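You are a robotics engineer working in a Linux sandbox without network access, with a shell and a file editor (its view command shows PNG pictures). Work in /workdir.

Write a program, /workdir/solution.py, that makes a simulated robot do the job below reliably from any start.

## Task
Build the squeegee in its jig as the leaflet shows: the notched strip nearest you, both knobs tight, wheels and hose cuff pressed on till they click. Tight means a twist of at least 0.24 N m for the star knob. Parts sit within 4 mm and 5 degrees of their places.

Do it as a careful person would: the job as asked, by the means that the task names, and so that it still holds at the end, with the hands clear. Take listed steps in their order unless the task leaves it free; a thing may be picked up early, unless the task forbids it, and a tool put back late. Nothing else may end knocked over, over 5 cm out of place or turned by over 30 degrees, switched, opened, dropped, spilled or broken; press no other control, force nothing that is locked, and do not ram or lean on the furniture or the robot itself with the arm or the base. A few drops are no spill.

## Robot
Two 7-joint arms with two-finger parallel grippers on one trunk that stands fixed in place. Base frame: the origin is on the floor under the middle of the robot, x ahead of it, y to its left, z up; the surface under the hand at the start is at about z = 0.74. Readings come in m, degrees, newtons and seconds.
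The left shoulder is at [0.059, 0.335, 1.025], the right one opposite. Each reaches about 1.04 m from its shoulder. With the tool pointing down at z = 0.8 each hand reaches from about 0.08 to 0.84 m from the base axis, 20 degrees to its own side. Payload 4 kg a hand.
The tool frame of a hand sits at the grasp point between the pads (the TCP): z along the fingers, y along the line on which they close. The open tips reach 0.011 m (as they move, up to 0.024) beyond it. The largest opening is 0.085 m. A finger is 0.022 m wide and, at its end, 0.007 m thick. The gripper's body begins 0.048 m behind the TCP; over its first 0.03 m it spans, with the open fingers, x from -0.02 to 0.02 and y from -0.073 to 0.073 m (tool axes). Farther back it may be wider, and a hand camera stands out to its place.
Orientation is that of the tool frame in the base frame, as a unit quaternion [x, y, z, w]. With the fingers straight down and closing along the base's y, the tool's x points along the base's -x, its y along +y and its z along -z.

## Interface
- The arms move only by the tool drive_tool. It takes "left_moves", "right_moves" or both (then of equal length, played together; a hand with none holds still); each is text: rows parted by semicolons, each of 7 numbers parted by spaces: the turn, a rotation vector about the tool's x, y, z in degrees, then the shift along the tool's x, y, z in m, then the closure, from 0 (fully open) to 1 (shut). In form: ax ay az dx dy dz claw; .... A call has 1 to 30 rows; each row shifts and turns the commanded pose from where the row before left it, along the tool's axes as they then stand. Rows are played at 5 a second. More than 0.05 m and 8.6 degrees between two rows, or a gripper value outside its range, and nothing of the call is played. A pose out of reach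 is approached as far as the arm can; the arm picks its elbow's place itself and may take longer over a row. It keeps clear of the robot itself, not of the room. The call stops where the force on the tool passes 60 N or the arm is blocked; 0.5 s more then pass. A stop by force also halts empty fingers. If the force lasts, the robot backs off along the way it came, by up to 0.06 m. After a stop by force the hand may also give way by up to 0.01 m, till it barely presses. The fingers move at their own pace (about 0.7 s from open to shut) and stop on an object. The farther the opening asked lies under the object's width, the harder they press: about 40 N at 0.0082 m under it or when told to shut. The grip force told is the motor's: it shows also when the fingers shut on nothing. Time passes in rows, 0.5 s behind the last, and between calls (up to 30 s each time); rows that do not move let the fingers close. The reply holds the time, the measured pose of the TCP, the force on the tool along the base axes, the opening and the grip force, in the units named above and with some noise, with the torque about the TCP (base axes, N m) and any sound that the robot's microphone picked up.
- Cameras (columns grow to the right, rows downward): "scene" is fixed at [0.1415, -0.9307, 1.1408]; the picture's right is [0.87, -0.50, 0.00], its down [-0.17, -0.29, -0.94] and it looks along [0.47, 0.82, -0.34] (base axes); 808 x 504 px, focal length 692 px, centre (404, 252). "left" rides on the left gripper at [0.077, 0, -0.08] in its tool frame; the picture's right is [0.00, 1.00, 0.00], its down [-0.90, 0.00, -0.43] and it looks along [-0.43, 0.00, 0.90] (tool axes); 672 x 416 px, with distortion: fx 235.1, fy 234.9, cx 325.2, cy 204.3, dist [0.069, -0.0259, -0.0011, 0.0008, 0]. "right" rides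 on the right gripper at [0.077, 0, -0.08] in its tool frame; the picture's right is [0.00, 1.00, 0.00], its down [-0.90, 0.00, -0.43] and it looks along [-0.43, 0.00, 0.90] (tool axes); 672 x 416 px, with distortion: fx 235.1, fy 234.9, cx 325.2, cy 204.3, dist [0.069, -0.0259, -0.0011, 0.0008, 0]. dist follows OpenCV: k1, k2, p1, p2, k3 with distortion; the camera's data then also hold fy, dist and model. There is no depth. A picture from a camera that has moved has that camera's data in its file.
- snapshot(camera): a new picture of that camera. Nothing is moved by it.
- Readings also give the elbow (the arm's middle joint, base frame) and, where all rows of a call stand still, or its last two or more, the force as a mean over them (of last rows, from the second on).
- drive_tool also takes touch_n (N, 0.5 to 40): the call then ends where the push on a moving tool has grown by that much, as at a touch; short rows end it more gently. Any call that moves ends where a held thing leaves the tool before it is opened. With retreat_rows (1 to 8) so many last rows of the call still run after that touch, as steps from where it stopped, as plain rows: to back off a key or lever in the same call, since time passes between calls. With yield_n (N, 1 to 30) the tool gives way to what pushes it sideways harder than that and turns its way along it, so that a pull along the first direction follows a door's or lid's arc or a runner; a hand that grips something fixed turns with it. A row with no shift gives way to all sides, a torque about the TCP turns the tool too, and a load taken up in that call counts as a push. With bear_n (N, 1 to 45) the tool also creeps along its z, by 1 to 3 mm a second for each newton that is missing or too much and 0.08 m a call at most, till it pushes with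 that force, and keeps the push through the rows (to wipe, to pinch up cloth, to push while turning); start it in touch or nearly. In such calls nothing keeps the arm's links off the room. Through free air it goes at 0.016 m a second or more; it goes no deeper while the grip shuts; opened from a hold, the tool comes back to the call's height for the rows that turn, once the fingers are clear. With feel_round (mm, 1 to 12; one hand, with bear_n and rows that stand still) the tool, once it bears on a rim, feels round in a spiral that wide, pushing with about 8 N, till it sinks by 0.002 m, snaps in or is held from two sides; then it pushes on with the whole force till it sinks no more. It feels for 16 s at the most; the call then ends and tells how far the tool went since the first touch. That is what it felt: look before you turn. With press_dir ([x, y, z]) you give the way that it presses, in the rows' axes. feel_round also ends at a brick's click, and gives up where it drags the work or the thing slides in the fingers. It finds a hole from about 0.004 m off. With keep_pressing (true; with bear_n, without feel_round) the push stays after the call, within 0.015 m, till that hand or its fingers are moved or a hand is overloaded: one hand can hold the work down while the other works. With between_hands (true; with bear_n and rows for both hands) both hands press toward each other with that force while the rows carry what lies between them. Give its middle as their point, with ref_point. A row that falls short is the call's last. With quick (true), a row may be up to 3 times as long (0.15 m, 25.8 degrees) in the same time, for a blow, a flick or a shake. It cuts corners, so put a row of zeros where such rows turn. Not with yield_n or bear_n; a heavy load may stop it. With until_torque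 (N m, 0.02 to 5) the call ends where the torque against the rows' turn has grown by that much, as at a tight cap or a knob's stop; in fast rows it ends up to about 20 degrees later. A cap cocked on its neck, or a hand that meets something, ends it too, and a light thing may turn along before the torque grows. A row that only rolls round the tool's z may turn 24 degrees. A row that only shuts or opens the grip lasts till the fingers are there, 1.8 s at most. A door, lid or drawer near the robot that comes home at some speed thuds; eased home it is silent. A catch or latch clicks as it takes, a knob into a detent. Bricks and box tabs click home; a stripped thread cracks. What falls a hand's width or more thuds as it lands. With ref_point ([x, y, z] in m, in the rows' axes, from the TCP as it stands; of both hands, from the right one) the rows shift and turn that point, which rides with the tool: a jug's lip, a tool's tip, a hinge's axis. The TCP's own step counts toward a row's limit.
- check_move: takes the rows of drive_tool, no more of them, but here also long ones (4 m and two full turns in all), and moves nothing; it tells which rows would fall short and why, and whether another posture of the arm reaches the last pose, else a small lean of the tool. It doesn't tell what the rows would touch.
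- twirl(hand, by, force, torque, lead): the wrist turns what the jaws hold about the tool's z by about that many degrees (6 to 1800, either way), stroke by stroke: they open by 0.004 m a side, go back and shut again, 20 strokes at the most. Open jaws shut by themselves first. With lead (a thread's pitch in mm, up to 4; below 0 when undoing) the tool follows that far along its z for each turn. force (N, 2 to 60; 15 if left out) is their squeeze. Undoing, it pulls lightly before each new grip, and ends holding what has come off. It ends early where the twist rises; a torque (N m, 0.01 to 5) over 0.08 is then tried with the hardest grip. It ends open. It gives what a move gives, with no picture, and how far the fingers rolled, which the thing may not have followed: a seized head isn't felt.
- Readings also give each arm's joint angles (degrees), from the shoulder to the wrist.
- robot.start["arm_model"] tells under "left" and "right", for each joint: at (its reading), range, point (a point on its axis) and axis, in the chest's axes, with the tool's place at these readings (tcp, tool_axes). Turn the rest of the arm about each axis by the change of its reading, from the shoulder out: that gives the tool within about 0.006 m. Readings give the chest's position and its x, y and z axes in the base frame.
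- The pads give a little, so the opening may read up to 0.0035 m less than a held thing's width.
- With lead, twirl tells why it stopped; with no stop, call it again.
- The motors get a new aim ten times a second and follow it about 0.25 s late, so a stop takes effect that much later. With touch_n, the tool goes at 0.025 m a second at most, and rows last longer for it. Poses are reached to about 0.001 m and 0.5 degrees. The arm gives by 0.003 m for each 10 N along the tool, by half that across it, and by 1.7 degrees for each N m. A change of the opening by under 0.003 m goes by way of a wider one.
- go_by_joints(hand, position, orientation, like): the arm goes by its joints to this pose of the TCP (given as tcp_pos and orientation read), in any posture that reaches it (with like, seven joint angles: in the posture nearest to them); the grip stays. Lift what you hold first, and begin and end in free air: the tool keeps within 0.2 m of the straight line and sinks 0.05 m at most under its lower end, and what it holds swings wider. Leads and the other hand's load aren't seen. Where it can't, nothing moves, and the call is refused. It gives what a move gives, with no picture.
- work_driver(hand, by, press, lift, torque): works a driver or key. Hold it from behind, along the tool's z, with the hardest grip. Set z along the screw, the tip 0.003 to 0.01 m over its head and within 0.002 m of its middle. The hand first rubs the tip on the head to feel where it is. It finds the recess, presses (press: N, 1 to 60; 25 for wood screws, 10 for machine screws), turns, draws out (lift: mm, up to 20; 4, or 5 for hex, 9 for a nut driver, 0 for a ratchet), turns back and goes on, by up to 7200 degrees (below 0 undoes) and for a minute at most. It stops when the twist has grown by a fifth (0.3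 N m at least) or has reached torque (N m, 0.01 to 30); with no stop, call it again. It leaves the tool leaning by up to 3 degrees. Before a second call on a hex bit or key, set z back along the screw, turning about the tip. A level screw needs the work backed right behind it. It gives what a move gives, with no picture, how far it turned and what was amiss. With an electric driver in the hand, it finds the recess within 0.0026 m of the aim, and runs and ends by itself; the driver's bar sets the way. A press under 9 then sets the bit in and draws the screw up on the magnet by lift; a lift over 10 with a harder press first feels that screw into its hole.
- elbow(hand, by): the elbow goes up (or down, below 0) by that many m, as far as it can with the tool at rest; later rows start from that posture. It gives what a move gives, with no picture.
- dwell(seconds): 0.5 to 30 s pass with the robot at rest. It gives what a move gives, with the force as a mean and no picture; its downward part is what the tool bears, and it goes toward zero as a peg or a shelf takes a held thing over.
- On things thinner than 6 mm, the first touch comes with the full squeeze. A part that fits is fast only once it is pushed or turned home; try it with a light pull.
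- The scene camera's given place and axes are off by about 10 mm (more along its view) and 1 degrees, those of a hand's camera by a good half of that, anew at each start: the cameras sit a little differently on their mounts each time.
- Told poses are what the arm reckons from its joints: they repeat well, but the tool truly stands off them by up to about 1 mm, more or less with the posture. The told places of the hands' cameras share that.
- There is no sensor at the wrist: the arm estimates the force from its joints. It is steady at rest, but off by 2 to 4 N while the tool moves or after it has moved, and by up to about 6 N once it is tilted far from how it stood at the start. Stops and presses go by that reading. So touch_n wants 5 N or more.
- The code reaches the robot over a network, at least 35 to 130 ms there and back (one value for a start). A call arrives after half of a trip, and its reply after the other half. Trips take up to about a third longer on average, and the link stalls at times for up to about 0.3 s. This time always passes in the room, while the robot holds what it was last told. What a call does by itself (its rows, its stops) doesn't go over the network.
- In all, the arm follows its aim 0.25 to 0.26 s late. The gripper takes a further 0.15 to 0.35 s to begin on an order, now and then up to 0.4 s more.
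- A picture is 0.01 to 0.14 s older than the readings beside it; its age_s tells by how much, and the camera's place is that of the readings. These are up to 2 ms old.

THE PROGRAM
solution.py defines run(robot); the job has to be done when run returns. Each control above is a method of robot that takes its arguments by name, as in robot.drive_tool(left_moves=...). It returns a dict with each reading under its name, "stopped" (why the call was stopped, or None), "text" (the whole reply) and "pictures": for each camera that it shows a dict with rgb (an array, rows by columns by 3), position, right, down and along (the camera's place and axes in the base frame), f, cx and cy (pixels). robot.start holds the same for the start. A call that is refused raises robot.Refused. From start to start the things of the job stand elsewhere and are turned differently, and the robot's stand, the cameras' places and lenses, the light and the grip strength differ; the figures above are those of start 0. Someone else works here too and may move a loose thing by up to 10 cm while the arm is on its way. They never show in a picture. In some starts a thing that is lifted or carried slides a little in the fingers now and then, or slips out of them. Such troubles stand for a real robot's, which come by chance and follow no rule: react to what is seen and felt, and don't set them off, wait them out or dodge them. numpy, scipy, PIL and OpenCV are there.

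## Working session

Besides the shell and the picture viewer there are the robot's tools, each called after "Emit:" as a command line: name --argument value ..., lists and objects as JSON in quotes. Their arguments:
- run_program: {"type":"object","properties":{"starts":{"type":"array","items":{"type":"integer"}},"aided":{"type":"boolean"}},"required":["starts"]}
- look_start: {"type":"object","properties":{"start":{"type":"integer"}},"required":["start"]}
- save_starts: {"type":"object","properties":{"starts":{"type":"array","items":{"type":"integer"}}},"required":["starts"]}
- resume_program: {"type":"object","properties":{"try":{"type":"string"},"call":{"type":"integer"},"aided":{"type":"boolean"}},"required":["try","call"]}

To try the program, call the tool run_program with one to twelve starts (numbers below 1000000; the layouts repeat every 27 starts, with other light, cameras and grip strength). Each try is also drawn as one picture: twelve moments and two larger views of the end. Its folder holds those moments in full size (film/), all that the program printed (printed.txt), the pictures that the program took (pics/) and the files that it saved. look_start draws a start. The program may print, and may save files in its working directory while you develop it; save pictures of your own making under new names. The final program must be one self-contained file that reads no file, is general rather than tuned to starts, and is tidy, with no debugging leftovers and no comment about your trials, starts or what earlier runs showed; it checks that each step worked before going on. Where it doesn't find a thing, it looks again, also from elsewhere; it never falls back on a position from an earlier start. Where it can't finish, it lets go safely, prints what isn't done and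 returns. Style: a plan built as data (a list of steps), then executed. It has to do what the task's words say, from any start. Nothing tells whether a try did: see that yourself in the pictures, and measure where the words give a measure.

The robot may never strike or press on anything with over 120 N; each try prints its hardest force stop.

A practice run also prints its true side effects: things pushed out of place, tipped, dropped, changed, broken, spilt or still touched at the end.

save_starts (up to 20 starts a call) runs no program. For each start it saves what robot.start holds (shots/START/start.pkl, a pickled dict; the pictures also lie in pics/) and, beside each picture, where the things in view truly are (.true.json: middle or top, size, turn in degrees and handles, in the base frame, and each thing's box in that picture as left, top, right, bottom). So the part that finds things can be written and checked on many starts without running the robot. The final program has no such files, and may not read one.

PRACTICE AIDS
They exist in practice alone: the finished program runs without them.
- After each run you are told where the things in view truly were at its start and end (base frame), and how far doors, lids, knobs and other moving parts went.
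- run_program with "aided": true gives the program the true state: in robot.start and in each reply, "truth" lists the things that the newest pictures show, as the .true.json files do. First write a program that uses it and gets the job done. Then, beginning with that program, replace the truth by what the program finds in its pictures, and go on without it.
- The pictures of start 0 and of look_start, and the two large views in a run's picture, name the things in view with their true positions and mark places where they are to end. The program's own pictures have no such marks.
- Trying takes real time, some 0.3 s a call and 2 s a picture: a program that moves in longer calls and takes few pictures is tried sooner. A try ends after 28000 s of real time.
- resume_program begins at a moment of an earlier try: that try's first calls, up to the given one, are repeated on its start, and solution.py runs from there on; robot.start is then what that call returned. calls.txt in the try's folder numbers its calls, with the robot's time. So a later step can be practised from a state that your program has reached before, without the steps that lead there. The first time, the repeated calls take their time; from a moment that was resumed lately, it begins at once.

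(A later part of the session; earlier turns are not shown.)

```bash
cd /workdir; cat src/00* 2>/dev/null; cat src/10_geometry.py src/20_shapes.py
```

```text
"""Builds the squeegee in its jig with two arms and their hand cameras.

The parts are known by their shapes. They are found in the pictures by colour and
outline, measured by fitting their edges, and put together in the order of PLAN.
Poses are 4 x 4 matrices in the base frame; lengths are in m, angles in degrees.
"""
import heapq
from collections import namedtuple
from functools import cached_property, lru_cache, partial
from itertools import islice, product

import cv2
import numpy as np
from numpy.linalg import inv, norm
from scipy.spatial.transform import Rotation

MM = 0.001
TABLE = 0.74
UP = np.array([0.0, 0.0, 1.0])


class Trouble(Exception):
    """A step did not work out."""


# ---------------------------------------------------------------- poses

def shift(x=0.0, y=0.0, z=0.0):
    pose = np.eye(4)
    pose[:3, 3] = x, y, z
    return pose


def turn(x=0.0, y=0.0, z=0.0):
    """The pose that turns by this rotation vector."""
    pose = np.eye(4)
    pose[:3, :3] = cv2.Rodrigues(np.radians([x, y, z]))[0]
    return pose


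def raised(pose, height):
    return shift(z=height) @ pose


def rotation_vector(pose):
    return Rotation.from_matrix(pose[:3, :3]).as_rotvec(degrees=True)


def carry(pose, points):
    """Points given in the frame of a pose (or of each of several), in the frame that the pose is given in."""
    if pose.ndim == 3:
        return points @ pose[:, :3, :3].transpose(0, 2, 1) + pose[:, None, :3, 3]
    return np.asarray(points) @ pose[:3, :3].T + pose[:3, 3]


def nudged(pose, step):
    """The pose shifted by step[:3] and turned by step[3:] about its origin, along the base axes."""
    out = turn(*step[3:]) @ pose
    out[:3, 3] = pose[:3, 3] + step[:3]
    return out


def offset(pose, other):
    """The step that takes a pose to the other one (see nudged)."""
    return np.r_[other[:3, 3] - pose[:3, 3], rotation_vector(other @ inv(pose))]


def unit(vectors):
    return vectors / np.maximum(norm(vectors, axis=-1, keepdims=True), 1e-12)


def wrap(angle):
    return (angle + 180.0) % 360.0 - 180.0


def bearing(vector):
    return np.degrees(np.arctan2(vector[..., 1], vector[..., 0]))


def angle_between(a, b):
    return np.degrees(np.arccos(np.clip((unit(a) * unit(b)).sum(-1), -1, 1)))


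def grid(xs, ys, zs):
    return np.array(list(product(xs, ys, zs)), float)


def tool_pose(position, twist, lean=(0.0, 0.0)):
    """A tool that points down, twisted about the vertical, then leaned about its own x and y."""
    return shift(*position) @ turn(z=twist) @ turn(y=180) @ turn(*lean)


def tool_coordinates(pose):
    """Position, twist and lean of a tool pose, as six numbers (see tool_pose)."""
    swing = unit(np.cross(-UP, pose[:3, 2])) * angle_between(-UP, pose[:3, 2])
    upright = (turn(*-swing) @ pose)[:3, :3]
    return np.r_[pose[:3, 3], bearing(-upright[:, 0]), (swing @ upright)[:2]]


# ---------------------------------------------------------------- shapes
# Sizes in mm. x runs along a part, y to its convex side, z up from its underside.

ARC = 0.6

# Mixes of red, green and blue in which a face stands out from what lies behind it.
LIGHT, DARK = (0.5, 0, 0.5), (0, -1, 0)
YELLOW, RED, BLUE = (0.3, 0.5, -0.8), (0.8, -0.8, 0), (-0.5, -0.4, 0.9)


def sag(x):
    """How far the squeegee's centre line has bent away, this far from its middle."""
    return np.sqrt(ARC ** 2 - np.minimum(np.square(x), 0.06)) - ARC


def on_arc(x, y, z):
    """The pose x mm along the centre line, y mm beside it and z mm over it."""
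    return shift(x * MM, sag(x * MM) + y * MM, z * MM) @ turn(z=-np.degrees(np.arcsin(x * MM / ARC)))


def spaced(low, high, spacing):
    """Even points from low to high, the ends included."""
    return np.linspace(low, high, int(np.ceil((high - low) / spacing)) + 1)


class Box:
    """A block, or a hole in one. Its edges are looked for only if it has a tone."""

    def __init__(self, x, y, z, tone=None, hole=False):
        self.low, self.high = np.sort([x, y, z]).T * MM
        self.tone, self.hole = tone, hole

    def gaps(self, x, y, z):
        return [np.maximum(low - v, v - high) for low, high, v in zip(self.low, self.high, (x, y, z))]

    def skin(self, spacing):
        points = grid(*(spaced(low, high, spacing) for low, high in zip(self.low, self.high)))
        return points[np.max(self.gaps(*points.T), 0) > -1e-6]

    def edges(self):
        """Points on the edges, each with the normals of its two faces."""
        for along, a, b in ((0, 2, 1), (1, 2, 0), (2, 0, 1)):
            length = self.high[along] - self.low[along]
            marks = spaced(self.low[along], self.high[along], 6 * MM if length > 0.06 else 3 * MM)
            for side_a, side_b in product((-1, 1), repeat=2):
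                if not self.hole or (a, side_a) == (2, 1):
                    first, second = np.eye(3)[a] * side_a, np.eye(3)[b] * side_b
                    for mark in (marks[1:] + marks[:-1]) / 2:
                        point = np.where(first + second > 0, self.high, self.low)
                        point[along] = mark
                        yield point, first, -second if self.hole else second


class Post:
    """An upright cylinder on the centre line, or a bore; it may have five lobes."""

    def __init__(self, radius, z, x=0, tone=None, hole=False, lobes=0):
        self.radius, self.z, self.x, self.lobes = radius * MM, np.multiply(z, MM), x * MM, lobes * MM
        self.tone, self.hole = tone, hole

    def gaps(self, x, y, z):
        return [np.hypot(x - self.x, y) - self.radius + self.lobes, np.maximum(self.z[0] - z, z - self.z[1])]

    def rim(self, spacing):
        angle = spaced(0, 2 * np.pi, min(spacing / self.radius, 0.5))[1:]
        out = np.c_[np.cos(angle), np.sin(angle), 0 * angle]
        radius, slope = self.radius + self.lobes * np.cos(5 * angle), -5 * self.lobes * np.sin(5 * angle)
        normals = unit(out * radius[:, None] - np.cross(UP, out) * slope[:, None])
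        return out * radius[:, None] + [self.x, 0, 0], normals

    def skin(self, spacing):
        return np.vstack([self.rim(spacing)[0] + z * UP for z in spaced(*self.z, spacing)])

    def edges(self):
        for point, normal in zip(*self.rim(2 * MM)):
            yield point + self.z[1] * UP, UP, -normal if self.hole else normal
            if not self.hole:
                yield point + self.z[0] * UP, -UP, normal


class Shape:
    """A set of boxes and posts. A bent one follows the squeegee's arc; a soft one shows only its outline."""

    def __init__(self, *pieces, bent=False, soft=False):
        self.pieces, self.bent, self.soft = pieces, bent, soft
        self.solids = [piece for piece in pieces if not piece.hole]

    def bend(self, points):
        return points + np.outer(sag(points[:, 0]) * self.bent, [0, 1, 0])

    def distance(self, points):
        """How far the points, in the shape's frame, lie outside of it."""
        x, y, z = np.moveaxis(points, -1, 0)
        y = y - sag(x) * self.bent
        gaps = (np.array(solid.gaps(x, y, z)) for solid in self.solids)
        return np.min([norm(np.maximum(gap, 0), axis=0) + np.minimum(gap.max(0), 0) for gap in gaps], 0)

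    @cached_property
    def skin(self):
        """Points all over the surface."""
        return self.bend(np.vstack([solid.skin(max(6 * MM, norm(np.ptp(solid.skin(1), axis=0)) / 40))
                                    for solid in self.solids]))

    @cached_property
    def bounds(self):
        return self.skin.min(0), self.skin.max(0)

    @cached_property
    def edges(self):
        """Arrays of edge points, the normals of their two faces, their tones and whether they rim a hole."""
        rows = [(*edge, piece.tone, piece.hole) for piece in self.pieces if piece.tone for edge in piece.edges()]
        points, first, second, tones, holes = map(np.array, zip(*rows))
        across = 0.3 * MM * (first - second)
        bare = np.minimum(*(self.distance(self.bend(points + step)) for step in (across, -across))) > 0
        slope = points[:, 0] / (ARC + sag(points[:, 0])) * self.bent
        first, second = (unit(normal + np.outer(slope * normal[:, 1], [1, 0, 0])) for normal in (first, second))
        return [array[bare | holes] for array in (self.bend(points), first, second, tones, holes)]


def both(size):
    return -size, size


def strip_shape(tone):
    return Shape(Box(both(150), both(4.5), (35, 43), tone), Box(both(150), both(1.7), (0, 35), tone),
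                 bent=True, soft=True)


STUD, PIN, SLOT = 94, 179, 15
ENDS = (-1, 1)

JIG = Shape(Box(both(207), both(36), (0, 6), DARK),
            *(Box((162.4 * e, 207.1 * e), both(33), (6, 32), LIGHT) for e in ENDS),
            *(Box((201.4 * e, 207.1 * e), both(33), (32, 38), LIGHT) for e in ENDS),
            *(Box((175 * e, 201.4 * e), (27.3 * s, 33 * s), (32, 38), LIGHT) for e in ENDS for s in ENDS), bent=True)
FRAME = Shape(Box(both(200), both(26), (0, 12), LIGHT), Box(both(20), both(8), (0, 12), LIGHT, hole=True),
              *(Box(both(151.5), (SLOT * s - 2.6, SLOT * s + 2.6), (0, 12), LIGHT, hole=True) for s in ENDS),
              *(Post(3, (12, 36), STUD * e) for e in ENDS), *(Post(4, (12, 33), PIN * e) for e in ENDS), bent=True)
NOTCHED, PLAIN = strip_shape(YELLOW), strip_shape(RED)
COVER = Shape(Box(both(155), both(26), (0, 15), DARK), Post(15.5, (15, 31)),
              Post(12, (15, 31), 0, LIGHT, hole=True),
              *(Post(4, (0, 15), STUD * e, LIGHT, hole=True) for e in ENDS), bent=True)
KNOB = Shape(Post(14.6, (11, 23), 0, YELLOW, lobes=2.7), Post(9, (0, 11)), Post(3.2, (0, 23), 0, YELLOW, hole=True))
WHEEL = Shape(Post(22, (0, 12)), Post(15.6, (11.9, 13), 0, LIGHT), Post(4.5, (0, 13.8), 0, LIGHT, hole=True))
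CUFF = Shape(Post(20.4, (0, 18)), Post(17, (18, 44), 0, BLUE), Post(12.9, (0, 44), 0, BLUE, hole=True), soft=True)
STRIPS, ROUND = (NOTCHED, PLAIN), (KNOB, WHEEL, CUFF)
LEAFLET = Shape(Box(both(220), (-3, 70), (0, 335)))
RACK = Shape(Box(both(106), both(53), (0, 6)), *(Box((68 * e, 92 * e), both(42), (6, 25)) for e in ENDS))

WIDEST = 0.0853


def fingertip(opening):
    """How far the fingertips reach beyond the TCP at this opening."""
    return np.interp(opening, [0.017, 0.034, 0.051, 0.068, 0.0853], [0.0242, 0.0232, 0.0208, 0.0167, 0.011])


def gripper(opening):
    """The hand in its tool frame: pads, fingers, knuckles, body and camera."""
    return gripper_of(round(opening / MM))


@lru_cache
def gripper_of(millimetres):
    gap, tip = millimetres / 2, fingertip(millimetres * MM) / MM
    pieces = []
    for s in ENDS:
        pieces += [Box(both(11), (gap * s, (gap + 7) * s), (tip - 38, tip)),
                   Box(both(9), ((gap + 7) * s, (gap + 13) * s), (tip - 38, tip - 10)),
                   Box(both(14), (gap * s, (gap + 26) * s), (tip - 62, tip - 38))]
    return Shape(*pieces, Box(both(20), both(gap + 31), (-85, -48)), Box(both(40), both(40), (-300, -80)),
                 Box((40, 105), both(25), (-125, -72)))


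class Thing:
    """A shape somewhere in the room."""

    def __init__(self, name, shape, pose=None):
        self.name, self.shape, self.pose = name, shape, pose

    @property
    def middle(self):
        return carry(self.pose, np.mean(self.shape.bounds, 0))

    def distance(self, points, beyond=0.03):
        """How far the points lie from it; all greater distances are given as `beyond`."""
        local = carry(inv(self.pose), points)
        low, high = self.shape.bounds
        near = ((local > low - beyond) & (local < high + beyond)).all(-1)
        distances = np.full(near.shape, float(beyond))
        if near.any():
            distances[near] = np.minimum(self.shape.distance(local[near]), beyond)
        return distances
```

```bash
cd /workdir; cat src/30_vision.py src/35_search.py
```

```text
# ---------------------------------------------------------------- cameras

TABLE_COLOUR = np.array([115.0, 150.0, 120.0])


def told_pose(picture):
    pose = shift(*picture["position"])
    pose[:3, :3] = Rotation.from_matrix(np.c_[picture["right"], picture["down"], picture["along"]]).as_matrix()
    return pose


class Camera:
    """A hand camera: where it is said to sit in the tool frame, where it truly sits, and its colour balance."""

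    def __init__(self, tool, picture):
        self.told = inv(tool) @ told_pose(picture)
        self.lens, self.size = picture, picture["rgb"].shape[:2]
        self.gain = np.ones(3, np.float32)
        self.remount(self.told)

    def remount(self, mount):
        self.mount, self.masks = mount, {}

    def project(self, points):
        """The pixels of points given in the camera's frame."""
        x, y, z = np.moveaxis(points, -1, 0)
        x, y = x / np.maximum(z, 1e-3), y / np.maximum(z, 1e-3)
        square = np.minimum(x * x + y * y, 3)
        k1, k2, p1, p2 = self.lens["dist"][:4]
        swell = 1 + square * (k1 + k2 * square)
        bent_x = x * (swell + 2 * p1 * np.clip(y, -2, 2)) + p2 * (square + 2 * np.minimum(x * x, 3))
        bent_y = y * (swell + 2 * p2 * np.clip(x, -2, 2)) + p1 * (square + 2 * np.minimum(y * y, 3))
        pixels = np.stack([bent_x * self.lens["f"] + self.lens["cx"], bent_y * self.lens["fy"] + self.lens["cy"]], -1)
        return np.clip(pixels, -3000, 3000)

    def mask(self, opening):
        """The pixels that the camera's own hand leaves free."""
        if opening not in self.masks:
            free = np.zeros(self.size, np.uint8)
            free[1:-1, 1:-1] = 1
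            for solid in gripper(opening).solids[:-2]:
                pixels = self.project(carry(inv(self.mount), solid.skin(0.02)))
                cv2.fillConvexPoly(free, cv2.convexHull(pixels.round().astype(np.int32)), 0)
            self.masks[opening] = cv2.erode(free, np.ones((7, 7), np.uint8))
        return self.masks[opening]


class View:
    """A picture with the place that it was taken from, and the other hand if that may be in it."""

    def __init__(self, picture, camera, opening, hands=()):
        self.smooth = cv2.GaussianBlur(picture["rgb"].astype(np.float32), (0, 0), 0.6)
        self.camera, self.opening, self.hands = camera, round(opening, 3), hands
        self.tool = told_pose(picture) @ inv(camera.told)
        self.error = np.zeros(6)

    @property
    def pose(self):
        return nudged(self.tool @ self.camera.mount, self.error)

    def project(self, points):
        return self.camera.project(carry(inv(self.pose), points))

    def shows(self, pixels):
        return sample(self.camera.mask(self.opening), pixels, cv2.INTER_NEAREST) > 0

    def colours(self, pixels):
        return sample(self.smooth, pixels) * self.camera.gain


def sample(image, pixels, how=cv2.INTER_LINEAR):
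    """The image's values at a list or a table of pixels."""
    table = pixels.astype(np.float32)
    return cv2.remap(image, table[None], None, how)[0] if table.ndim == 2 else cv2.remap(image, table, None, how)


# ---------------------------------------------------------------- measuring by edges

RAY = np.r_[2:20:2, 20:50:3, 50:125:6, 130:330:20] * MM


def slack(shifts, turns):
    """How far a pose may be off along its own axes (mm) and about them (degrees); a number counts for all three."""
    return np.maximum(np.r_[np.ones(3) * shifts * MM, np.ones(3) * turns], [1e-6] * 3 + [1e-4] * 3)


ARM_ERROR, FIXED, MOUNT_ERROR = slack(0.5, 0.1), slack(0, 0), slack(5, 0.5)


def sight_lines(points, eye):
    """For each point, samples of the straight line from it to the eye."""
    lengths = np.minimum(RAY, norm(eye - points, axis=1, keepdims=True))
    return points[:, None] + unit(eye - points)[:, None] * lengths[..., None]


def visible_edges(view, thing, scene):
    """The edge points of a thing that should show: their indices, their way in the picture and their tones."""
    points, first, second, tones, holes = thing.shape.edges
    points, first, second = carry(thing.pose, points), first @ thing.pose[:3, :3].T, second @ thing.pose[:3, :3].T
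    sight = view.pose[:3, 3] - points
    faces = [(normal * sight).sum(1) > 0 for normal in (first, second)]
    crease = faces[0] & faces[1]
    first_inside = np.where(crease, first[:, 2] > second[:, 2], faces[0])
    sharp = holes | (abs(first[:, 2] - second[:, 2]) > 0.5) & (not thing.shape.soft)
    shown = np.where(crease, sharp, faces[0] | faces[1] & ~holes)
    index = np.flatnonzero(shown & view.shows(view.project(points)))
    rays = sight_lines((points + 0.4 * MM * (first + second * ~holes[:, None]))[index], view.pose[:3, 3])
    if thing.shape.soft:
        outer = holes[index] | (thing.distance(2 * points[index, None] - rays, MM) > -0.5 * MM).all(1)
        index, rays = index[outer], rays[outer]
    for other in [thing, *view.hands, *(other for other in scene if other is not thing)]:
        margin = 0 if other is thing else np.minimum(RAY / 10, 1.5 * MM)
        clear = (other.distance(rays, 2 * MM) > margin).all(1)
        index, rays = index[clear], rays[clear]
    way = np.cross(first, second) * np.where(first_inside, 1, -1)[:, None]
    return index, way[index], np.where((crease & ~holes)[:, None], 1 / 3, tones)[index]


def find_edges(view, points, way, tones, reach):
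    """Looks across each edge for the steepest fall of its tone. Gives pixels, normals and which were found."""
    pixels = view.project(points)
    along = unit(view.project(points + 0.1 * MM * way) - pixels)
    normals = along[:, ::-1] * [-1, 1]
    reach = np.clip(reach * view.camera.lens["f"] / norm(points - view.pose[:3, 3], axis=1), 2, 30)
    steps = np.arange(-np.ceil(reach.max()) - 1, np.ceil(reach.max()) + 1.1, 0.5)
    lines = pixels[:, None] + normals[:, None] * steps[:, None]
    profile = sum(view.colours(lines + along[:, None] * side) for side in (-1, 0, 1)) / 3
    tone = np.einsum("nsc,nc->ns", profile, tones)
    fall, steps = tone[:, :-2] - tone[:, 2:], steps[2:-2]
    before, here, after = fall[:, :-2], fall[:, 1:-1], fall[:, 2:]
    peaks = (here > 3) & (here >= before) & (here > after) & (abs(steps) <= reach[:, None])
    peaks &= view.shows(lines[:, 2:-2])
    best = np.arange(len(points)), np.argmax(peaks * here * (1 - 0.6 * (steps / reach[:, None]) ** 2), 1)
    fine = 0.25 * (before - after)[best] / np.minimum((before - 2 * here + after)[best], -1e-6)
    return pixels + normals * (steps[best[1]] + fine)[:, None], normals, peaks[best], reach


def fit(views, slacks, scene=(), reaches=(6, 3, 1.5, 1), cameras=(), exact=None):
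    """Moves the things (the keys of slacks) till their edges lie on those in the views.

    Each view may be off by the arm's error, except the exact one; the mounts of the given cameras
    are fitted too. Gives for each thing the share of its edges that agree with the pictures.
    """
    things, start = list(slacks), {thing: thing.pose for thing in slacks}
    column = {key: np.arange(6) + 6 * i for i, key in enumerate([*things, *views, *cameras])}
    spread = np.concatenate([*slacks.values(), *(FIXED if view is exact else ARM_ERROR for view in views),
                             *(MOUNT_ERROR for _ in cameras)])
    for reach in reaches:
        matches, tally = [], {thing: np.array([0.0, 10.0]) for thing in things}
        for view in views:
            for thing in things:
                index, way, tones = visible_edges(view, thing, scene)
                if len(index):
                    local = thing.shape.edges[0][index]
                    *found, hit, pixel_reach = find_edges(view, carry(thing.pose, local), way, tones, reach * MM)
                    matches.append((view, thing, local[hit], found[0][hit], found[1][hit], pixel_reach[hit]))
                    tally[thing][1] += len(index)
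        for last in (False, False, True):
            strayed = np.concatenate([*(offset(np.eye(4), inv(start[thing]) @ thing.pose) for thing in things),
                                      *(view.error for view in views),
                                      *(offset(camera.told, camera.mount) for camera in cameras)])
            normal, right = np.diag(spread ** -2), -strayed / spread ** 2
            for view, thing, local, targets, normals, pixel_reach in matches:
                points = carry(thing.pose, local)
                pixels = view.project(points[:, None] + np.eye(4, 3, -1) * 1e-5)
                miss = ((pixels[:, 0] - targets) * normals).sum(1)
                slope = np.einsum("nkc,nc->nk", pixels[:, 1:] - pixels[:, :1], normals) / 1e-5

                def lever(pivot):
                    return np.c_[slope, np.radians(np.cross(points - pivot, slope))]

                blocks = [lever(thing.pose[:3, 3]) @ np.kron(np.eye(2), thing.pose[:3, :3]), -lever(view.pose[:3, 3])]
                keys = [thing, view]
                if view.camera in cameras:
                    blocks.append(blocks[1] @ np.kron(np.eye(2), view.tool[:3, :3]))
                    keys.append(view.camera)
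                rows, at = np.hstack(blocks), np.concatenate([column[key] for key in keys])
                weight = 1 / (1 + (miss / (pixel_reach / 4)) ** 2)
                normal[np.ix_(at, at)] += rows.T @ (rows * weight[:, None])
                right[at] -= rows.T @ (miss * weight)
                tally[thing][0] += last * (abs(miss) < 1).sum()
            step = np.linalg.solve(normal * np.outer(spread, spread), right * spread) * spread
            for thing in things:
                thing.pose = thing.pose @ nudged(np.eye(4), step[column[thing]])
            for view in views:
                view.error = view.error + step[column[view]]
            for camera in cameras:
                camera.remount(nudged(camera.mount, step[column[camera]]))
    return {thing: agree / expected for thing, (agree, expected) in tally.items()}


# ---------------------------------------------------------------- finding things by colour

CELL = 2.5 * MM
BENCH = (0.2, 1.05), (-0.8, 0.8)


def balance_colours(camera, views):
    """Sets the camera's gains so that the table has its known colour."""
    points = grid(spaced(0.45, 0.8, 0.01), spaced(-0.55, 0.55, 0.01), [TABLE])
    colours = []
    for view in views:
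        pixels = view.project(points)
        colours.append(sample(view.smooth, pixels)[view.shows(pixels)] + 1)
    colours = np.vstack(colours)
    greenness = 2 * colours[:, 1] / (colours[:, 0] + colours[:, 2])
    table = colours[abs(greenness - np.percentile(greenness, 70)) < 0.06]
    camera.gain = (TABLE_COLOUR / np.median(table, 0)).astype(np.float32)


def ramp(value, none, full):
    return np.clip((value - none) / (full - none), 0, 1)


def colour_classes(colours):
    """How much each colour belongs to each class, from 0 to 1."""
    red, green, blue = np.moveaxis(colours, -1, 0)
    level = (red + green + blue) / 3
    warm, lush = (red - green) / (level + 10), (green - blue) / (level + 10)
    grey = ramp(abs(warm), 0.2, 0.11) * ramp(abs(lush - 0.03), 0.26, 0.16)
    tan = ramp(warm, 0.15, 0.25) * ramp(warm, 0.8, 0.65)
    return {"table": ramp(warm, -0.08, -0.16) * ramp(lush, 0.02, 0.1),
            "light": grey * ramp(level, 105, 135),
            "dark": grey * ramp(level, 140, 110),
            "yellow": ramp(lush - 0.6 * abs(warm), 0.2, 0.35) * ramp(warm, -0.15, -0.05),
            "red": ramp(warm, 0.7, 1.0) * ramp(lush, 0.45, 0.3),
            "brown": tan * ramp(lush - 0.6 * warm, 0.4, 0.3) * ramp(lush, 0.1, 0.2),
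            "blue": ramp(lush, -0.2, -0.4)}


class Chart:
    """What several views show of the table, as level maps of the colour classes."""

    def __init__(self, views):
        self.views, self.layers = views, {}
        self.xs, self.ys = (np.arange(*span, CELL) for span in BENCH)

    def layer(self, height):
        """The classes this many mm over the table: their mean over the views, and the most table that any shows."""
        if height not in self.layers:
            points = np.stack(np.meshgrid(self.xs, self.ys, [TABLE + height * MM], indexing="ij"), -1)[:, :, 0]
            sums, total, bare = {}, 1e-6, 0
            for view in self.views:
                pixels = view.project(points)
                weight = view.shows(pixels) / norm(points - view.pose[:3, 3], axis=-1) ** 4
                classes = colour_classes(view.colours(pixels))
                sums = {name: sums.get(name, 0) + share * weight for name, share in classes.items()}
                total, bare = total + weight, np.maximum(bare, classes["table"] * (weight > 0))
            self.layers[height] = {"bare": bare, **{name: share / total for name, share in sums.items()}}
        return self.layers[height]

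    def at(self, height, name, points):
        cells = np.round((points[..., :2] - [self.xs[0], self.ys[0]]) / CELL).astype(int)
        cells = cells.clip(0, [len(self.xs) - 1, len(self.ys) - 1])
        return self.layer(height)[name][cells[..., 0], cells[..., 1]]

    def vacate(self, parts):
        """Counts the ground under these parts as bare table."""
        cells = grid(self.xs, self.ys, [TABLE + 0.012]).reshape(len(self.xs), len(self.ys), 3)
        for part in parts:
            self.layer(0)["bare"][part.distance(cells) < 0.02] = 1

    @cached_property
    def table_spots(self):
        """Points all over the table's top."""
        bare = cv2.morphologyEx((self.layer(12)["table"] > 0.6).astype(np.uint8), cv2.MORPH_OPEN, np.ones((9, 9)))
        top = np.zeros_like(bare)
        if bare.any():
            cv2.fillConvexPoly(top, cv2.convexHull(cv2.findNonZero(bare)), 1)
        rows, columns = np.nonzero(cv2.dilate(top, np.ones((9, 9)))[::2, ::2])
        return np.c_[self.xs[2 * rows], self.ys[2 * columns], np.full(len(rows), TABLE)]

    def best_of(self, pattern, origins, twist, count):
        """The origins at which the pattern, twisted so, matches best, as (score, pose)."""
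        score = np.ones(len(origins))
        for height, name, wanted, points in pattern:
            share = self.at(height, name, origins[:, None, :2] + carry(turn(z=twist), points)[:, :2]).mean(1)
            score = score * (share if wanted else 1 - share)
            origins, score = origins[score > 0.12], score[score > 0.12]
        return [(score[i], shift(*origins[i]) @ turn(z=twist)) for i in np.argsort(-score)[:count]]

    def search(self, pattern, count):
        """The best places for a pattern on the table, as (score, pose), the best first."""
        height, name, _, points = pattern[0]
        spots = self.table_spots[self.at(height, name, self.table_spots) > 0.3]
        twists = range(0, 360, 4) if np.ptp(points[:, 0]) > 0.1 else [0]
        rough = [match for twist in twists for match in self.best_of(pattern, spots, twist, 400 // len(twists))]
        nearby = grid(*[np.arange(-2, 3) * CELL] * 2, [0])
        fine = [match for _, pose in distinct(rough, count + 3) for twist in (-3, -2, -1, 0, 1, 2, 3)
                for match in self.best_of(pattern, pose[:3, 3] + nearby, bearing(pose[:3, 0]) + twist, 1)]
        return distinct(fine, count)


def distinct(matches, count):
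    """The best of the (score, pose) pairs that are not at the same place."""
    best = []
    for score, pose in sorted(matches, key=lambda match: -match[0]):
        if len(best) < count and all(norm(pose[:3, 3] - other[:3, 3]) > 0.03 or pose[:3, 0] @ other[:3, 0] < 0.85
                                     for _, other in best):
            best.append((score, pose))
    return best


def band(length, *ys, start=0, bent=True):
    """Points in mm along a part, at these distances from its centre line."""
    points = grid(spaced(start or -length, length, 25), ys, [0]) * MM
    return points + np.outer(sag(points[:, 0]) * bent, [0, 1, 0])


def ends(x, *ys, bent=True):
    return np.vstack([band(x * e, *ys, start=x * e, bent=bent) for e in ENDS])


flat_band, flat_ends = partial(band, bent=False), partial(ends, bent=False)


def ring(*radii):
    return np.vstack([Post(radius, (0, 0)).rim(0.008)[0] for radius in radii])


ON_TABLE, ANYHOW = slack((8, 8, 0), (0, 0, 10)), slack(8, (8, 4, 4))
UPRIGHT = [np.eye(4)]
ON_ITS_SIDE = [shift(0, 0.0215, 0.022) @ turn(x=90), shift(0, -0.0215, 0.005) @ turn(x=-90)]

# How a shape can rest on the table, the handiest way first.
RESTS = dict.fromkeys(STRIPS, UPRIGHT + ON_ITS_SIDE)


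def strip_looks(colour):
    standing = [(40, colour, True, band(140, 0)), (12, colour, True, band(140, 0)),
                (40, colour, False, band(140, -15, 15)), (40, colour, False, ends(160, 0))]
    lying = [(12, colour, True, flat_band(140, -15, 0, 15)), (12, colour, False, flat_band(140, -30, 30)),
             (12, colour, False, flat_ends(160, -12, 0, 12))]
    return [(standing, [shift(z=0.003)], ANYHOW), (lying, ON_ITS_SIDE, ANYHOW)]


# How each shape may look from above: a pattern of (height in mm, colour class, whether it should show, points),
# the poses that the shape may have in that pattern, and how far it may be off them.
LOOKS = {
    JIG: [([(12, "dark", True, band(140, -24, 0, 24)), (32, "light", True, band(197, -22, 0, 22, start=172)),
            (32, "light", True, band(-172, -22, 0, 22, start=-197)), (12, "dark", False, band(140, -46, 46)),
            (32, "light", False, ends(220, -20, 0, 20))], UPRIGHT, ON_TABLE)],
    FRAME: [([(12, "light", True, band(190, -21, 0, 21)), (12, "light", False, band(190, -34, 34)),
              (12, "light", False, ends(210, -18, 0, 18))], UPRIGHT, ON_TABLE)],
    COVER: [([(12, "dark", True, band(145, -19, 0, 19)), (12, "dark", False, band(145, -35, 35)),
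              (12, "dark", False, ends(166, -18, 0, 18))], UPRIGHT, ON_TABLE)],
    NOTCHED: strip_looks("yellow"),
    PLAIN: strip_looks("red"),
    KNOB: [([(22, "yellow", True, ring(6, 10)), (22, "yellow", False, ring(25))], UPRIGHT, ON_TABLE)],
    WHEEL: [([(12, "light", True, ring(8, 12)), (12, "light", False, ring(28)), (12, "bare", True, ring(28)),
              (12, "table", False, ring(18))], UPRIGHT, ON_TABLE)],
    CUFF: [([(22, "blue", True, ring(15)), (40, "blue", False, ring(30))], UPRIGHT, ON_TABLE)],
}

# Poses in which a shape looks much the same at first sight.
LOOKALIKES = {KNOB: [turn(z=24), turn(z=48)], **dict.fromkeys(STRIPS, [shift(z=43 * MM) @ turn(y=180)])}

# Things that only have to be kept clear of: a pattern, and the shape's pose in it.
FURNISHINGS = {
    LEAFLET: ([(0, "light", True, flat_band(195, 12, 40)), (0, "bare", False, flat_band(195, 12, 50, 90)),
               (0, "bare", True, flat_band(195, -10, -25)), (0, "bare", True, flat_ends(225, 10, 40))], turn(x=-35)),
    RACK: ([(0, "brown", True, flat_band(96, -43, -15, 0, 15, 43)), (0, "bare", False, flat_band(99, -47, 47)),
            (0, "brown", False, flat_band(96, -62, 62)), (0, "brown", False, flat_ends(115, -40, 0, 40))], np.eye(4)),
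}
AGREED = 0.6


def best_fit(views, thing, guesses, scene, others=()):
    """Fits the thing from each guess (pose, slack) and its lookalikes, along with the other things, which stay put.

    Tells whether the best fit agrees with the views; only then the thing's pose is changed.
    """
    before, results = thing.pose, []
    for (pose, freedom), alike in product(guesses, UPRIGHT + LOOKALIKES.get(thing.shape, [])):
        thing.pose = pose @ alike
        slacks = {thing: freedom, **dict.fromkeys(others, FIXED)}
        results.append((fit(views, slacks, scene, (6, 4, 2, 1.5))[thing], thing.pose))
        for view in views:
            view.error = np.zeros(6)
    agreement, pose = max(results, key=lambda result: result[0])
    thing.pose = pose if agreement > AGREED else before
    return agreement > AGREED


def find(thing, chart, scene, last_seen):
    """Looks all over the chart for the thing, though not where others like it are, and where it was last seen."""
    def vacant(pose):
        return all(other.distance(carry(pose, [0.012 * UP]))[0] > 0.012 for other in scene
                   if other.shape in (thing.shape, LEAFLET))

    matches = [(score, pose, poses, freedom) for pattern, poses, freedom in LOOKS[thing.shape]
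               for score, pose in chart.search(pattern, 5) if vacant(pose)]
    guesses = [(pose @ within, freedom) for score, pose, poses, freedom in matches for within in poses
               if score > 0.75 * max(score for score, *_ in matches)]
    for guesses in filter(None, (guesses, [(pose, ANYHOW) for pose in last_seen if vacant(pose)])):
        views = sorted(chart.views, key=lambda view: norm(view.pose[:3, 3] - guesses[0][0][:3, 3]))
        if best_fit(views[:8], thing, guesses, scene):
            return
```

```bash
cd /workdir; cat src/40_arm.py src/45_grips.py src/50_room.py
```

```text
# ---------------------------------------------------------------- arms

UPPER_ARM, FOREARM, HAND = 0.4208, 0.3143, 0.3095
SHUT = 0.0
PLAY = np.array([0.65 * MM] * 3 + [0.32] * 3)


def corner(a, b, opposite):
    """The angle, in radians, between the sides a and b of a triangle."""
    return np.arccos(np.clip((a ** 2 + b ** 2 - opposite ** 2) / (2 * a * b), -1, 1))


class Arm:
    """One arm with its gripper and camera, and the part that it holds."""

    def __init__(self, robot, name):
        self.robot, self.name = robot, name
        self.side = 1 if name == "left" else -1
        self.shoulder = np.array([0.059, 0.335 * self.side, 1.025])
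        self.held = self.grip = self.in_hand = None
        self.read(robot.start)
        self.aim, self.opening = self.pose, WIDEST
        self.camera = Camera(self.pose, robot.start["pictures"][name])

    def read(self, reply):
        self.reply = reply
        self.pose = shift(*reply[self.name + "_tcp_pos"])
        self.pose[:3, :3] = Rotation.from_quat(reply[self.name + "_orientation"]).as_matrix()
        self.width = reply[self.name + "_gripper_width"]
        if self.held:
            self.held.pose = self.pose @ self.in_hand

    @property
    def hand(self):
        return Thing(self.name + " hand", gripper(self.width), self.pose)

    def hold(self, part, grip):
        self.held, self.grip, self.in_hand = part, grip, inv(grip.pose)
        self.read(self.reply)

    def bulk(self, poses):
        """Points on the hand and its load at each of the poses."""
        points = gripper(max(self.width, self.opening)).skin
        if self.held:
            points = np.vstack([points, carry(self.in_hand, self.held.shape.skin)])
        return carry(np.array(poses), points)

    def posture(self, poses):
        """For tool poses: wrist roll, heading of the arm, and how awkward they are (inf: out of reach)."""
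        x, y, z, position = (np.asarray(poses)[..., :3, i] for i in range(4))
        wrist = position - HAND * z - self.shoulder
        span = norm(wrist, axis=-1)
        heading, rise = np.radians(bearing(wrist)), np.arcsin(wrist[..., 2] / span)
        slope = rise - corner(span, FOREARM, UPPER_ARM)
        forearm = np.stack([np.cos(slope) * np.cos(heading), np.cos(slope) * np.sin(heading), np.sin(slope)], -1)
        hinge = np.cross(forearm, z)
        roll = np.degrees(np.arctan2((hinge * x).sum(-1), -(hinge * y).sum(-1)))
        bent_down = hinge[..., 1] * np.cos(heading) - hinge[..., 0] * np.sin(heading)
        steepness = np.degrees(rise + corner(span, UPPER_ARM, FOREARM))
        fine = ((norm(wrist[..., :2], axis=-1) > 0.2) & (wrist[..., 0] > 0.08) & (span > 0.27) & (span < 0.718)
                & (steepness < 80) & (abs(roll) < 162) & (bent_down > 0.15) & (angle_between(forearm, z) < 112))
        strain = (np.maximum(span - 0.67, 0) / 0.03 + np.maximum(abs(roll) - 110, 0) / 50
                  + np.maximum(steepness - 68, 0) / 10)
        return roll, np.degrees(heading), np.where(fine, strain, np.inf)

    def strain(self, *poses):
        """The greatest strain over the poses, or over each set of them."""
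        return np.max([self.posture(pose)[2] for pose in poses], 0)

    def path(self, goals, pace):
        """For each goal the poses, one to a row, that lead on to it; the wrist rolls the way its limits allow."""
        here = tool_coordinates(self.aim)
        forearm = self.pose[:3, 3] - HAND * self.pose[:3, 2] - self.reply[self.name + "_elbow"]
        roll, heading = -self.side * self.reply[self.name + "_joint angles"][6], bearing(forearm)
        legs = []
        for goal in goals:
            there = tool_coordinates(goal)
            new_roll, new_heading, _ = self.posture(goal)
            twist = new_roll - roll + wrap(new_heading - heading)
            there[3] = here[3] + twist + wrap(there[3] - here[3] - twist)
            change = there - here
            rows = int(max(norm(change[:3]) / pace, (abs(change[3]) + norm(change[4:])) / 8.0)) + 1
            steps = (here + change * row / rows for row in range(1, rows + 1))
            legs.append([tool_pose(step[:3], step[3], step[4:]) for step in steps])
            here, roll, heading = there, new_roll, new_heading
        return legs

    def play(self, poses, pressing=False, **guards):
        """Drives through the poses. Gives what stopped the arm, or None."""
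        claw = np.clip(1 - self.opening / WIDEST, 0, 1)
        for first in range(0, len(poses), 30):
            rows = []
            for pose in poses[first:first + 30]:
                step = inv(self.aim) @ pose
                rows.append(" ".join("%.5f" % n for n in (*rotation_vector(step), *step[:3, 3], claw)))
                self.aim = pose
            self.read(self.robot.drive_tool(**{self.name + "_moves": "; ".join(rows)}, **guards))
            if self.reply["stopped"] or "bear_n" in guards:
                self.aim = self.pose
                break
        miss = offset(self.aim, self.pose)
        if not pressing:
            self.aim = nudged(self.aim, miss * (abs(miss) > PLAY))
        if self.held and self.opening == SHUT and self.width < self.grip.width - 6 * MM:
            part, self.held = self.held, None
            raise Trouble(f"the {part.name} slipped out of the fingers")
        return self.reply["stopped"]

    def go(self, *goals, pace=0.04, **guards):
        return self.play(sum(self.path(goals, pace), []), **guards)

    def reach(self, *goals, pace=0.04, **guards):
        """Goes through the goals, and has to arrive."""
        stopped = self.go(*goals, pace=pace, **guards)
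        miss = offset(goals[-1], self.pose)
        if norm(miss[:3]) > 6 * MM or norm(miss[3:]) > 3:
            raise Trouble(f"the {self.name} hand did not arrive: {stopped or 'out of reach'}")

    def settle(self, goal):
        """Goes to a near goal as exactly as the arm can."""
        for _ in range(3):
            self.reach(goal, pace=0.005, touch_n=12)
            if (abs(offset(goal, self.pose)) <= PLAY).all():
                return

    def go_by_joints(self, goal, joints):
        orientation = Rotation.from_matrix(goal[:3, :3]).as_quat()
        self.read(self.robot.go_by_joints(hand=self.name, position=goal[:3, 3].tolist(),
                                          orientation=orientation.tolist(), like=joints))
        self.aim = self.pose

    def set_fingers(self, opening):
        self.opening = opening
        self.play([self.aim], pressing=True)

    def let_go(self):
        """Opens the fingers a little and draws the hand back."""
        self.held = None
        self.set_fingers(min(self.grip.width + 10 * MM, WIDEST))
        self.reach(self.aim @ shift(z=-0.02), pace=0.005)
        self.reach(self.aim @ shift(z=-0.04), pace=0.02)


# ---------------------------------------------------------------- grips

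# The tool's pose in the part's frame, the width between the pads, how poor a grip it is, and whether
# the part can be put in its place with it.
Grip = namedtuple("Grip", "pose width cost final")


def pinches(places, width, twists=(0, 180), final=True):
    """Upright and leaning grips of this width in mm, with the fingertips at the places, given as (pose, cost)."""
    grips = []
    for (place, cost), twist, lean in product(places, twists, (0, -12, 12, -24, 24, -36, 36)):
        toward_corner = 11 * MM * lean / 45
        rise = (11 * MM - abs(toward_corner)) * np.sin(np.radians(abs(lean)))
        pose = place @ tool_pose(rise * UP, twist, (0, lean)) @ shift(toward_corner, 0, -fingertip(width * MM))
        grips.append(Grip(pose, width * MM, cost + abs(lean) / 10, final and lean == 0))
    return grips


STRIP_GRIPS = (
    pinches([(on_arc(x, 0, 35.8), abs(x) / 16) for x in (0, -30, 30, -60, 60)], 9.1)
    + pinches([(on_arc(x, 0, 28), abs(x) / 40) for x in (0, -40, 40, -80, 80)], 9.1, final=False)
    + pinches([(on_arc(x * e, 0, 21.5) @ turn(x=90 * side) @ shift(z=-depth * MM), abs(x - 65) / 20 + 4 / depth)
               for x in (45, 65, 85, 105) for e in ENDS for side in ENDS for depth in (2, 4, 8)], 43, final=False))
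GRIPS = {
    FRAME: pinches([(on_arc(0, 0, 2), 0)], 52.4),
    COVER: pinches([(on_arc(x, 0, 2.5), abs(x) / 10) for x in (0, -25, 25)], 52.4),
    NOTCHED: STRIP_GRIPS,
    PLAIN: STRIP_GRIPS,
    KNOB: pinches([(turn(z=72 * lobe) @ shift(1.55 * MM, 0, 9 * MM), 0) for lobe in range(5)], 31.5, (90, 270)),
    WHEEL: pinches([(shift(z=2.2 * MM), 0)], 44.1, range(0, 360, 20)),
    CUFF: pinches([(shift(z=24 * MM), 0)], 32.9, range(0, 360, 20)),
}


# ---------------------------------------------------------------- moving among the things

TABLE_TOP = Thing("table", Shape(Box((0, 1500), both(1500), (-100, 0))), shift(z=TABLE))
PART_HEIGHT = Thing("height of the loose parts", TABLE_TOP.shape, shift(z=TABLE + 0.035))
TRUNK = Thing("trunk", Shape(Box((-200, 170), both(350), (0, 1600))), np.eye(4))
PARKED_JOINTS = [-22, 20, 0, 92, 0, 68, 92]
BERTH = 0.08


class Room:
    """The arms and what is known of the things. A thing that has not been found has no pose."""

    def __init__(self, robot):
        self.robot = robot
        self.arms = [Arm(robot, "left"), Arm(robot, "right")]
        self.things = {name: Thing(name, shape) for name, shape in THINGS.items()}
        self.built, self.chart = [], None
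        self.scans = self.setbacks = 0

    @property
    def scene(self):
        return [thing for thing in self.things.values() if thing.pose is not None]

    @property
    def loose(self):
        return [thing for thing in self.things.values() if thing.shape in GRIPS and thing not in self.built]

    def other(self, arm):
        return self.arms[arm is self.arms[0]]

    def around(self, part):
        """All that stands still, but for this part."""
        return [thing for thing in (TABLE_TOP, TRUNK, *self.scene) if thing is not part]

    def berth(self, points):
        """How far the points keep from the leaflet, which is tall and may have been moved; BERTH is enough."""
        leaflet = self.things["leaflet"]
        return BERTH if leaflet.pose is None else leaflet.distance(points, BERTH).min()

    def doubts(self, shape):
        """Random costs that grow with each setback, so that what failed is not simply done again."""
        return np.random.default_rng(self.setbacks).random(shape) * 0.5 * self.setbacks


def clashes(points, things, margin):
    """The things that the points come nearer to than the margin."""
    return [thing for thing in things if thing.distance(points, abs(margin) + MM).min() < margin]


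def route(room, arm, goal):
    """The lowest free way to the goal, or None: a pose to rise to, and the poses from there to one over the goal."""
    start, partner, close_shave = arm.aim, room.other(arm), None
    levels = np.arange(min(start[2, 3], goal[2, 3]), 1.11, 0.025)
    for (inward, share), level in product([(0, 0), *product((0.06, 0.14, -0.08, 0.22), (0.5, 0, 1))], levels):
        up, over = (raised(pose, max(level - pose[2, 3], 0)) for pose in (start, goal))
        middle = up[:3, 3] * (1 - share) + over[:3, 3] * share - [inward, 0, 0]
        across = [shift(*middle - pose[:3, 3]) @ pose for pose in (up, over) if inward] + [over]
        legs = arm.path([up, *across, goal], 0.015)
        in_reach = np.isfinite(arm.strain(sum(legs, [])))
        if not in_reach[np.argmax(in_reach):].all():
            continue
        bulk = arm.bulk([up] + sum(legs[1:-1], []))
        if (not clashes(bulk, [PART_HEIGHT, *room.around(arm.held)], 0.015)
                and not clashes(arm.bulk(sum(legs, [])), [partner.hand], 0.012)):
            if room.berth(bulk) > room.berth(bulk[[0, -1]]) - 0.02:
                return up, across
            close_shave = close_shave or (up, across)
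    return close_shave


def travel(room, arm, goals):
    """Takes the hand and its load through free air to the first of the goals that it can get to. Gives that goal."""
    for goal in islice(goals, 12):
        if way := route(room, arm, goal):
            break
    else:
        raise Trouble(f"there is no free way for the {arm.name} hand")
    up, across = way
    rise = up[2, 3] - arm.aim[2, 3]
    if rise > MM and arm.held:
        arm.reach(raised(arm.aim, min(rise, 0.03)), pace=0.006)
    if up[2, 3] > arm.aim[2, 3] + 2 * MM:
        arm.reach(up, pace=0.02)
    for pose in across:
        arm.reach(pose, pace=0.03 if arm.held else 0.04)
    if goal[2, 3] < across[-1][2, 3] - MM:
        arm.reach(goal, pace=0.005, touch_n=12)
    return goal


def park(room, arm):
    """Takes the empty hand to its own side, well over the table, and the arm into its usual posture."""
    place = tool_pose((0.46, 0.5 * arm.side, 1.0), 110 * arm.side)
    if norm(arm.pose[:3, 3] - place[:3, 3]) > 0.01:
        try:
            travel(room, arm, [place])
        except Trouble:
            arm.reach(raised(arm.aim, max(0.97 - arm.aim[2, 3], 0)), pace=0.005, touch_n=12)
            arm.go_by_joints(place, PARKED_JOINTS)
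    if abs(np.subtract(arm.reply[arm.name + "_joint angles"], PARKED_JOINTS)).max() > 100:
        arm.go_by_joints(place, PARKED_JOINTS)


# ---------------------------------------------------------------- looking

def stance(twist, lean, ahead, aside, distance):
    """The tool pose from which the camera has the origin at this distance and these angles off the tool's z."""
    tool = tool_pose((0, 0, 0), twist, (0, lean))
    ray = unit(np.array([-np.tan(np.radians(ahead)), np.tan(np.radians(aside)), 1]))
    return shift(*-carry(tool, [0.077, 0, -0.08] + distance * ray)) @ tool


STANCES = np.array([stance(*values) for values in product(
    range(0, 360, 20), (0, 20, 40), (-5, 15), (-30, 0, 30), (0.17, 0.21, 0.26, 0.32))])
STATIONS = [(0.62, 0.54, 90), (0.56, 0.36, 90), (0.54, 0.16, 90), (0.50, -0.02, 90),
            (0.62, 0.30, 180), (0.60, 0.40, 270), (0.56, 0.16, 250)]


def snapshot(room, arm):
    picture = room.robot.snapshot(camera=arm.name)["pictures"][arm.name]
    return View(picture, arm.camera, arm.width, [room.other(arm).hand])


def viewpoints(room, arm, points, earlier):
    """Free tool poses that show the points large and whole, and not as the earlier views did, the best first."""
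    centre, partner = points.mean(0), room.other(arm)
    poses = shift(*centre) @ STANCES
    eyes = poses @ arm.camera.mount
    sight = eyes[:, :3, 3] - centre
    shown = sample(arm.camera.mask(WIDEST), arm.camera.project(carry(inv(eyes), points)), cv2.INTER_NEAREST) > 0
    way = norm(poses[:, :3, 3] - arm.pose[:3, 3], axis=1) + angle_between(poses[:, :3, 0], arm.pose[:3, 0]) / 900
    worth = 1 / norm(sight, axis=1) / (1 + arm.strain(poses, raised(poses, 0.03)) / 4 + way / 2)
    worth /= 1 + room.doubts(len(poses)) / 8
    for back, apart in ((0, 0), (HAND, 0.15)):
        worth *= arm.side * (poses @ shift(z=-back) - partner.pose @ shift(z=-back))[:, 1, 3] > apart
    for view in earlier:
        worth *= np.minimum(angle_between(sight, view.pose[:3, 3] - centre) / 50, 1)
    queue = sorted((-hope, False, i) for i, hope in enumerate(worth * shown.mean(1) ** 2) if hope > 0)
    while queue:
        _, proven, i = heapq.heappop(queue)
        hand = carry(poses[i], gripper(WIDEST).skin)
        if proven:
            yield poses[i]
        elif not clashes(hand, room.around(None), 0.025) and not clashes(hand, [partner.hand], 0.04):
            lines = sight_lines(points, eyes[i, :3, 3])[:, RAY > 0.015]
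            hidden = np.any([(thing.distance(lines, MM) < 0).any(1) for thing in (partner.hand, *room.scene)], 0)
            share = (shown[i] & ~hidden).mean() * room.berth(hand) / BERTH
            heapq.heappush(queue, (-worth[i] * share ** 2, True, i))


def look(room, arm, points, count=1, earlier=()):
    """Takes the hand to so many places from which its camera shows the points well, and gives its views."""
    arm.opening, views = WIDEST, []
    for _ in range(count):
        travel(room, arm, viewpoints(room, arm, points, [*earlier, *views]))
        views.append(snapshot(room, arm))
    return views


def outline(thing):
    """A few points along a thing's edges."""
    points = thing.shape.edges[0]
    return carry(thing.pose, points[np.linspace(0, len(points) - 1, 40).astype(int)])


def inspect(room, part):
    """Two close views of the part, taken by the nearer hand."""
    arm = min(room.arms, key=lambda arm: norm(arm.shoulder - part.middle))
    park(room, room.other(arm))
    return look(room, arm, outline(part), 2)


def locate(room, part):
    """Measures a loose part where it was last seen."""
    if part.pose is None:
        raise Trouble(f"the {part.name} was not found")
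    level = part.shape not in STRIPS and abs(part.pose[2, 3] - TABLE) < MM and part.pose[2, 2] > 0.999
    freedom = slack((3, 3, 0.5), (0.3, 0.3, 4)) if level else slack((3, 3, 2), (3, 2, 3))
    if not best_fit(inspect(room, part), part, [(part.pose, freedom)], room.scene):
        raise Trouble(f"the {part.name} is not where it was")


def scan(room):
    """Views of the whole table from both hands, from other places each time."""
    drift = 0.03 * np.array([-abs(np.sin(2 * room.scans)), np.sin(room.scans), 0])
    room.scans += 1
    views = []
    for arm in room.arms:
        park(room, arm)
    for arm in room.arms:
        arm.opening = WIDEST
        for x, y, twist in STATIONS:
            station = tool_pose([x, y * arm.side, 1.07] + drift, twist * arm.side)
            if route(room, arm, station):
                travel(room, arm, [station])
                views.append(snapshot(room, arm))
        park(room, arm)
    return views


def take_stock(room, views):
    """Finds the loose parts and what stands about in the views, and in a new scan if a part is missing."""
    room.chart = Chart(views)
    for thing in room.things.values():
        if thing.shape in FURNISHINGS:
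            pattern, within = FURNISHINGS[thing.shape]
            for score, pose in room.chart.search(pattern, 1):
                thing.pose = pose @ within if score > 0.3 else thing.pose
    last_seen = [(part.shape, part.pose) for part in room.loose if part.pose is not None]
    for part in room.loose:
        part.pose = None
    for again in (False, True):
        missing = [part for part in room.loose if part.pose is None]
        chart = Chart(scan(room)) if again and missing else room.chart
        for part in missing:
            find(part, chart, room.scene, [pose for shape, pose in last_seen if shape is part.shape])
    room.chart.vacate(set(room.loose) & set(room.scene))


def survey(room):
    """Finds the jig and the parts, and learns from the largest of them how the cameras truly sit on the hands."""
    views, cameras = scan(room), [arm.camera for arm in room.arms]
    for camera in cameras:
        balance_colours(camera, [view for view in views if view.camera is camera])
    chart, jig = Chart(views), room.things["jig"]
    for thing in (room.things[name] for name in ("jig", "frame", "cover")):
        thing.pose = next((pose for _, pose in chart.search(LOOKS[thing.shape][0][0], 1)), None)
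    marks = {thing: ON_TABLE for thing in room.scene if thing.shape in (JIG, FRAME, COVER)}
    if fit(views, marks, room.scene, (20, 20, 15, 15, 10, 10, 7, 5, 3, 2), cameras).get(jig, 0) < 0.5:
        raise Trouble("the jig was not found")
    take_stock(room, views)
    close_views = []
    for arm in room.arms:
        close_views += look(room, arm, outline(jig), 3)
        park(room, arm)
    fit(views + close_views, {thing: ON_TABLE for thing in marks if thing in room.scene}, room.scene, (3, 2, 1), cameras)
```

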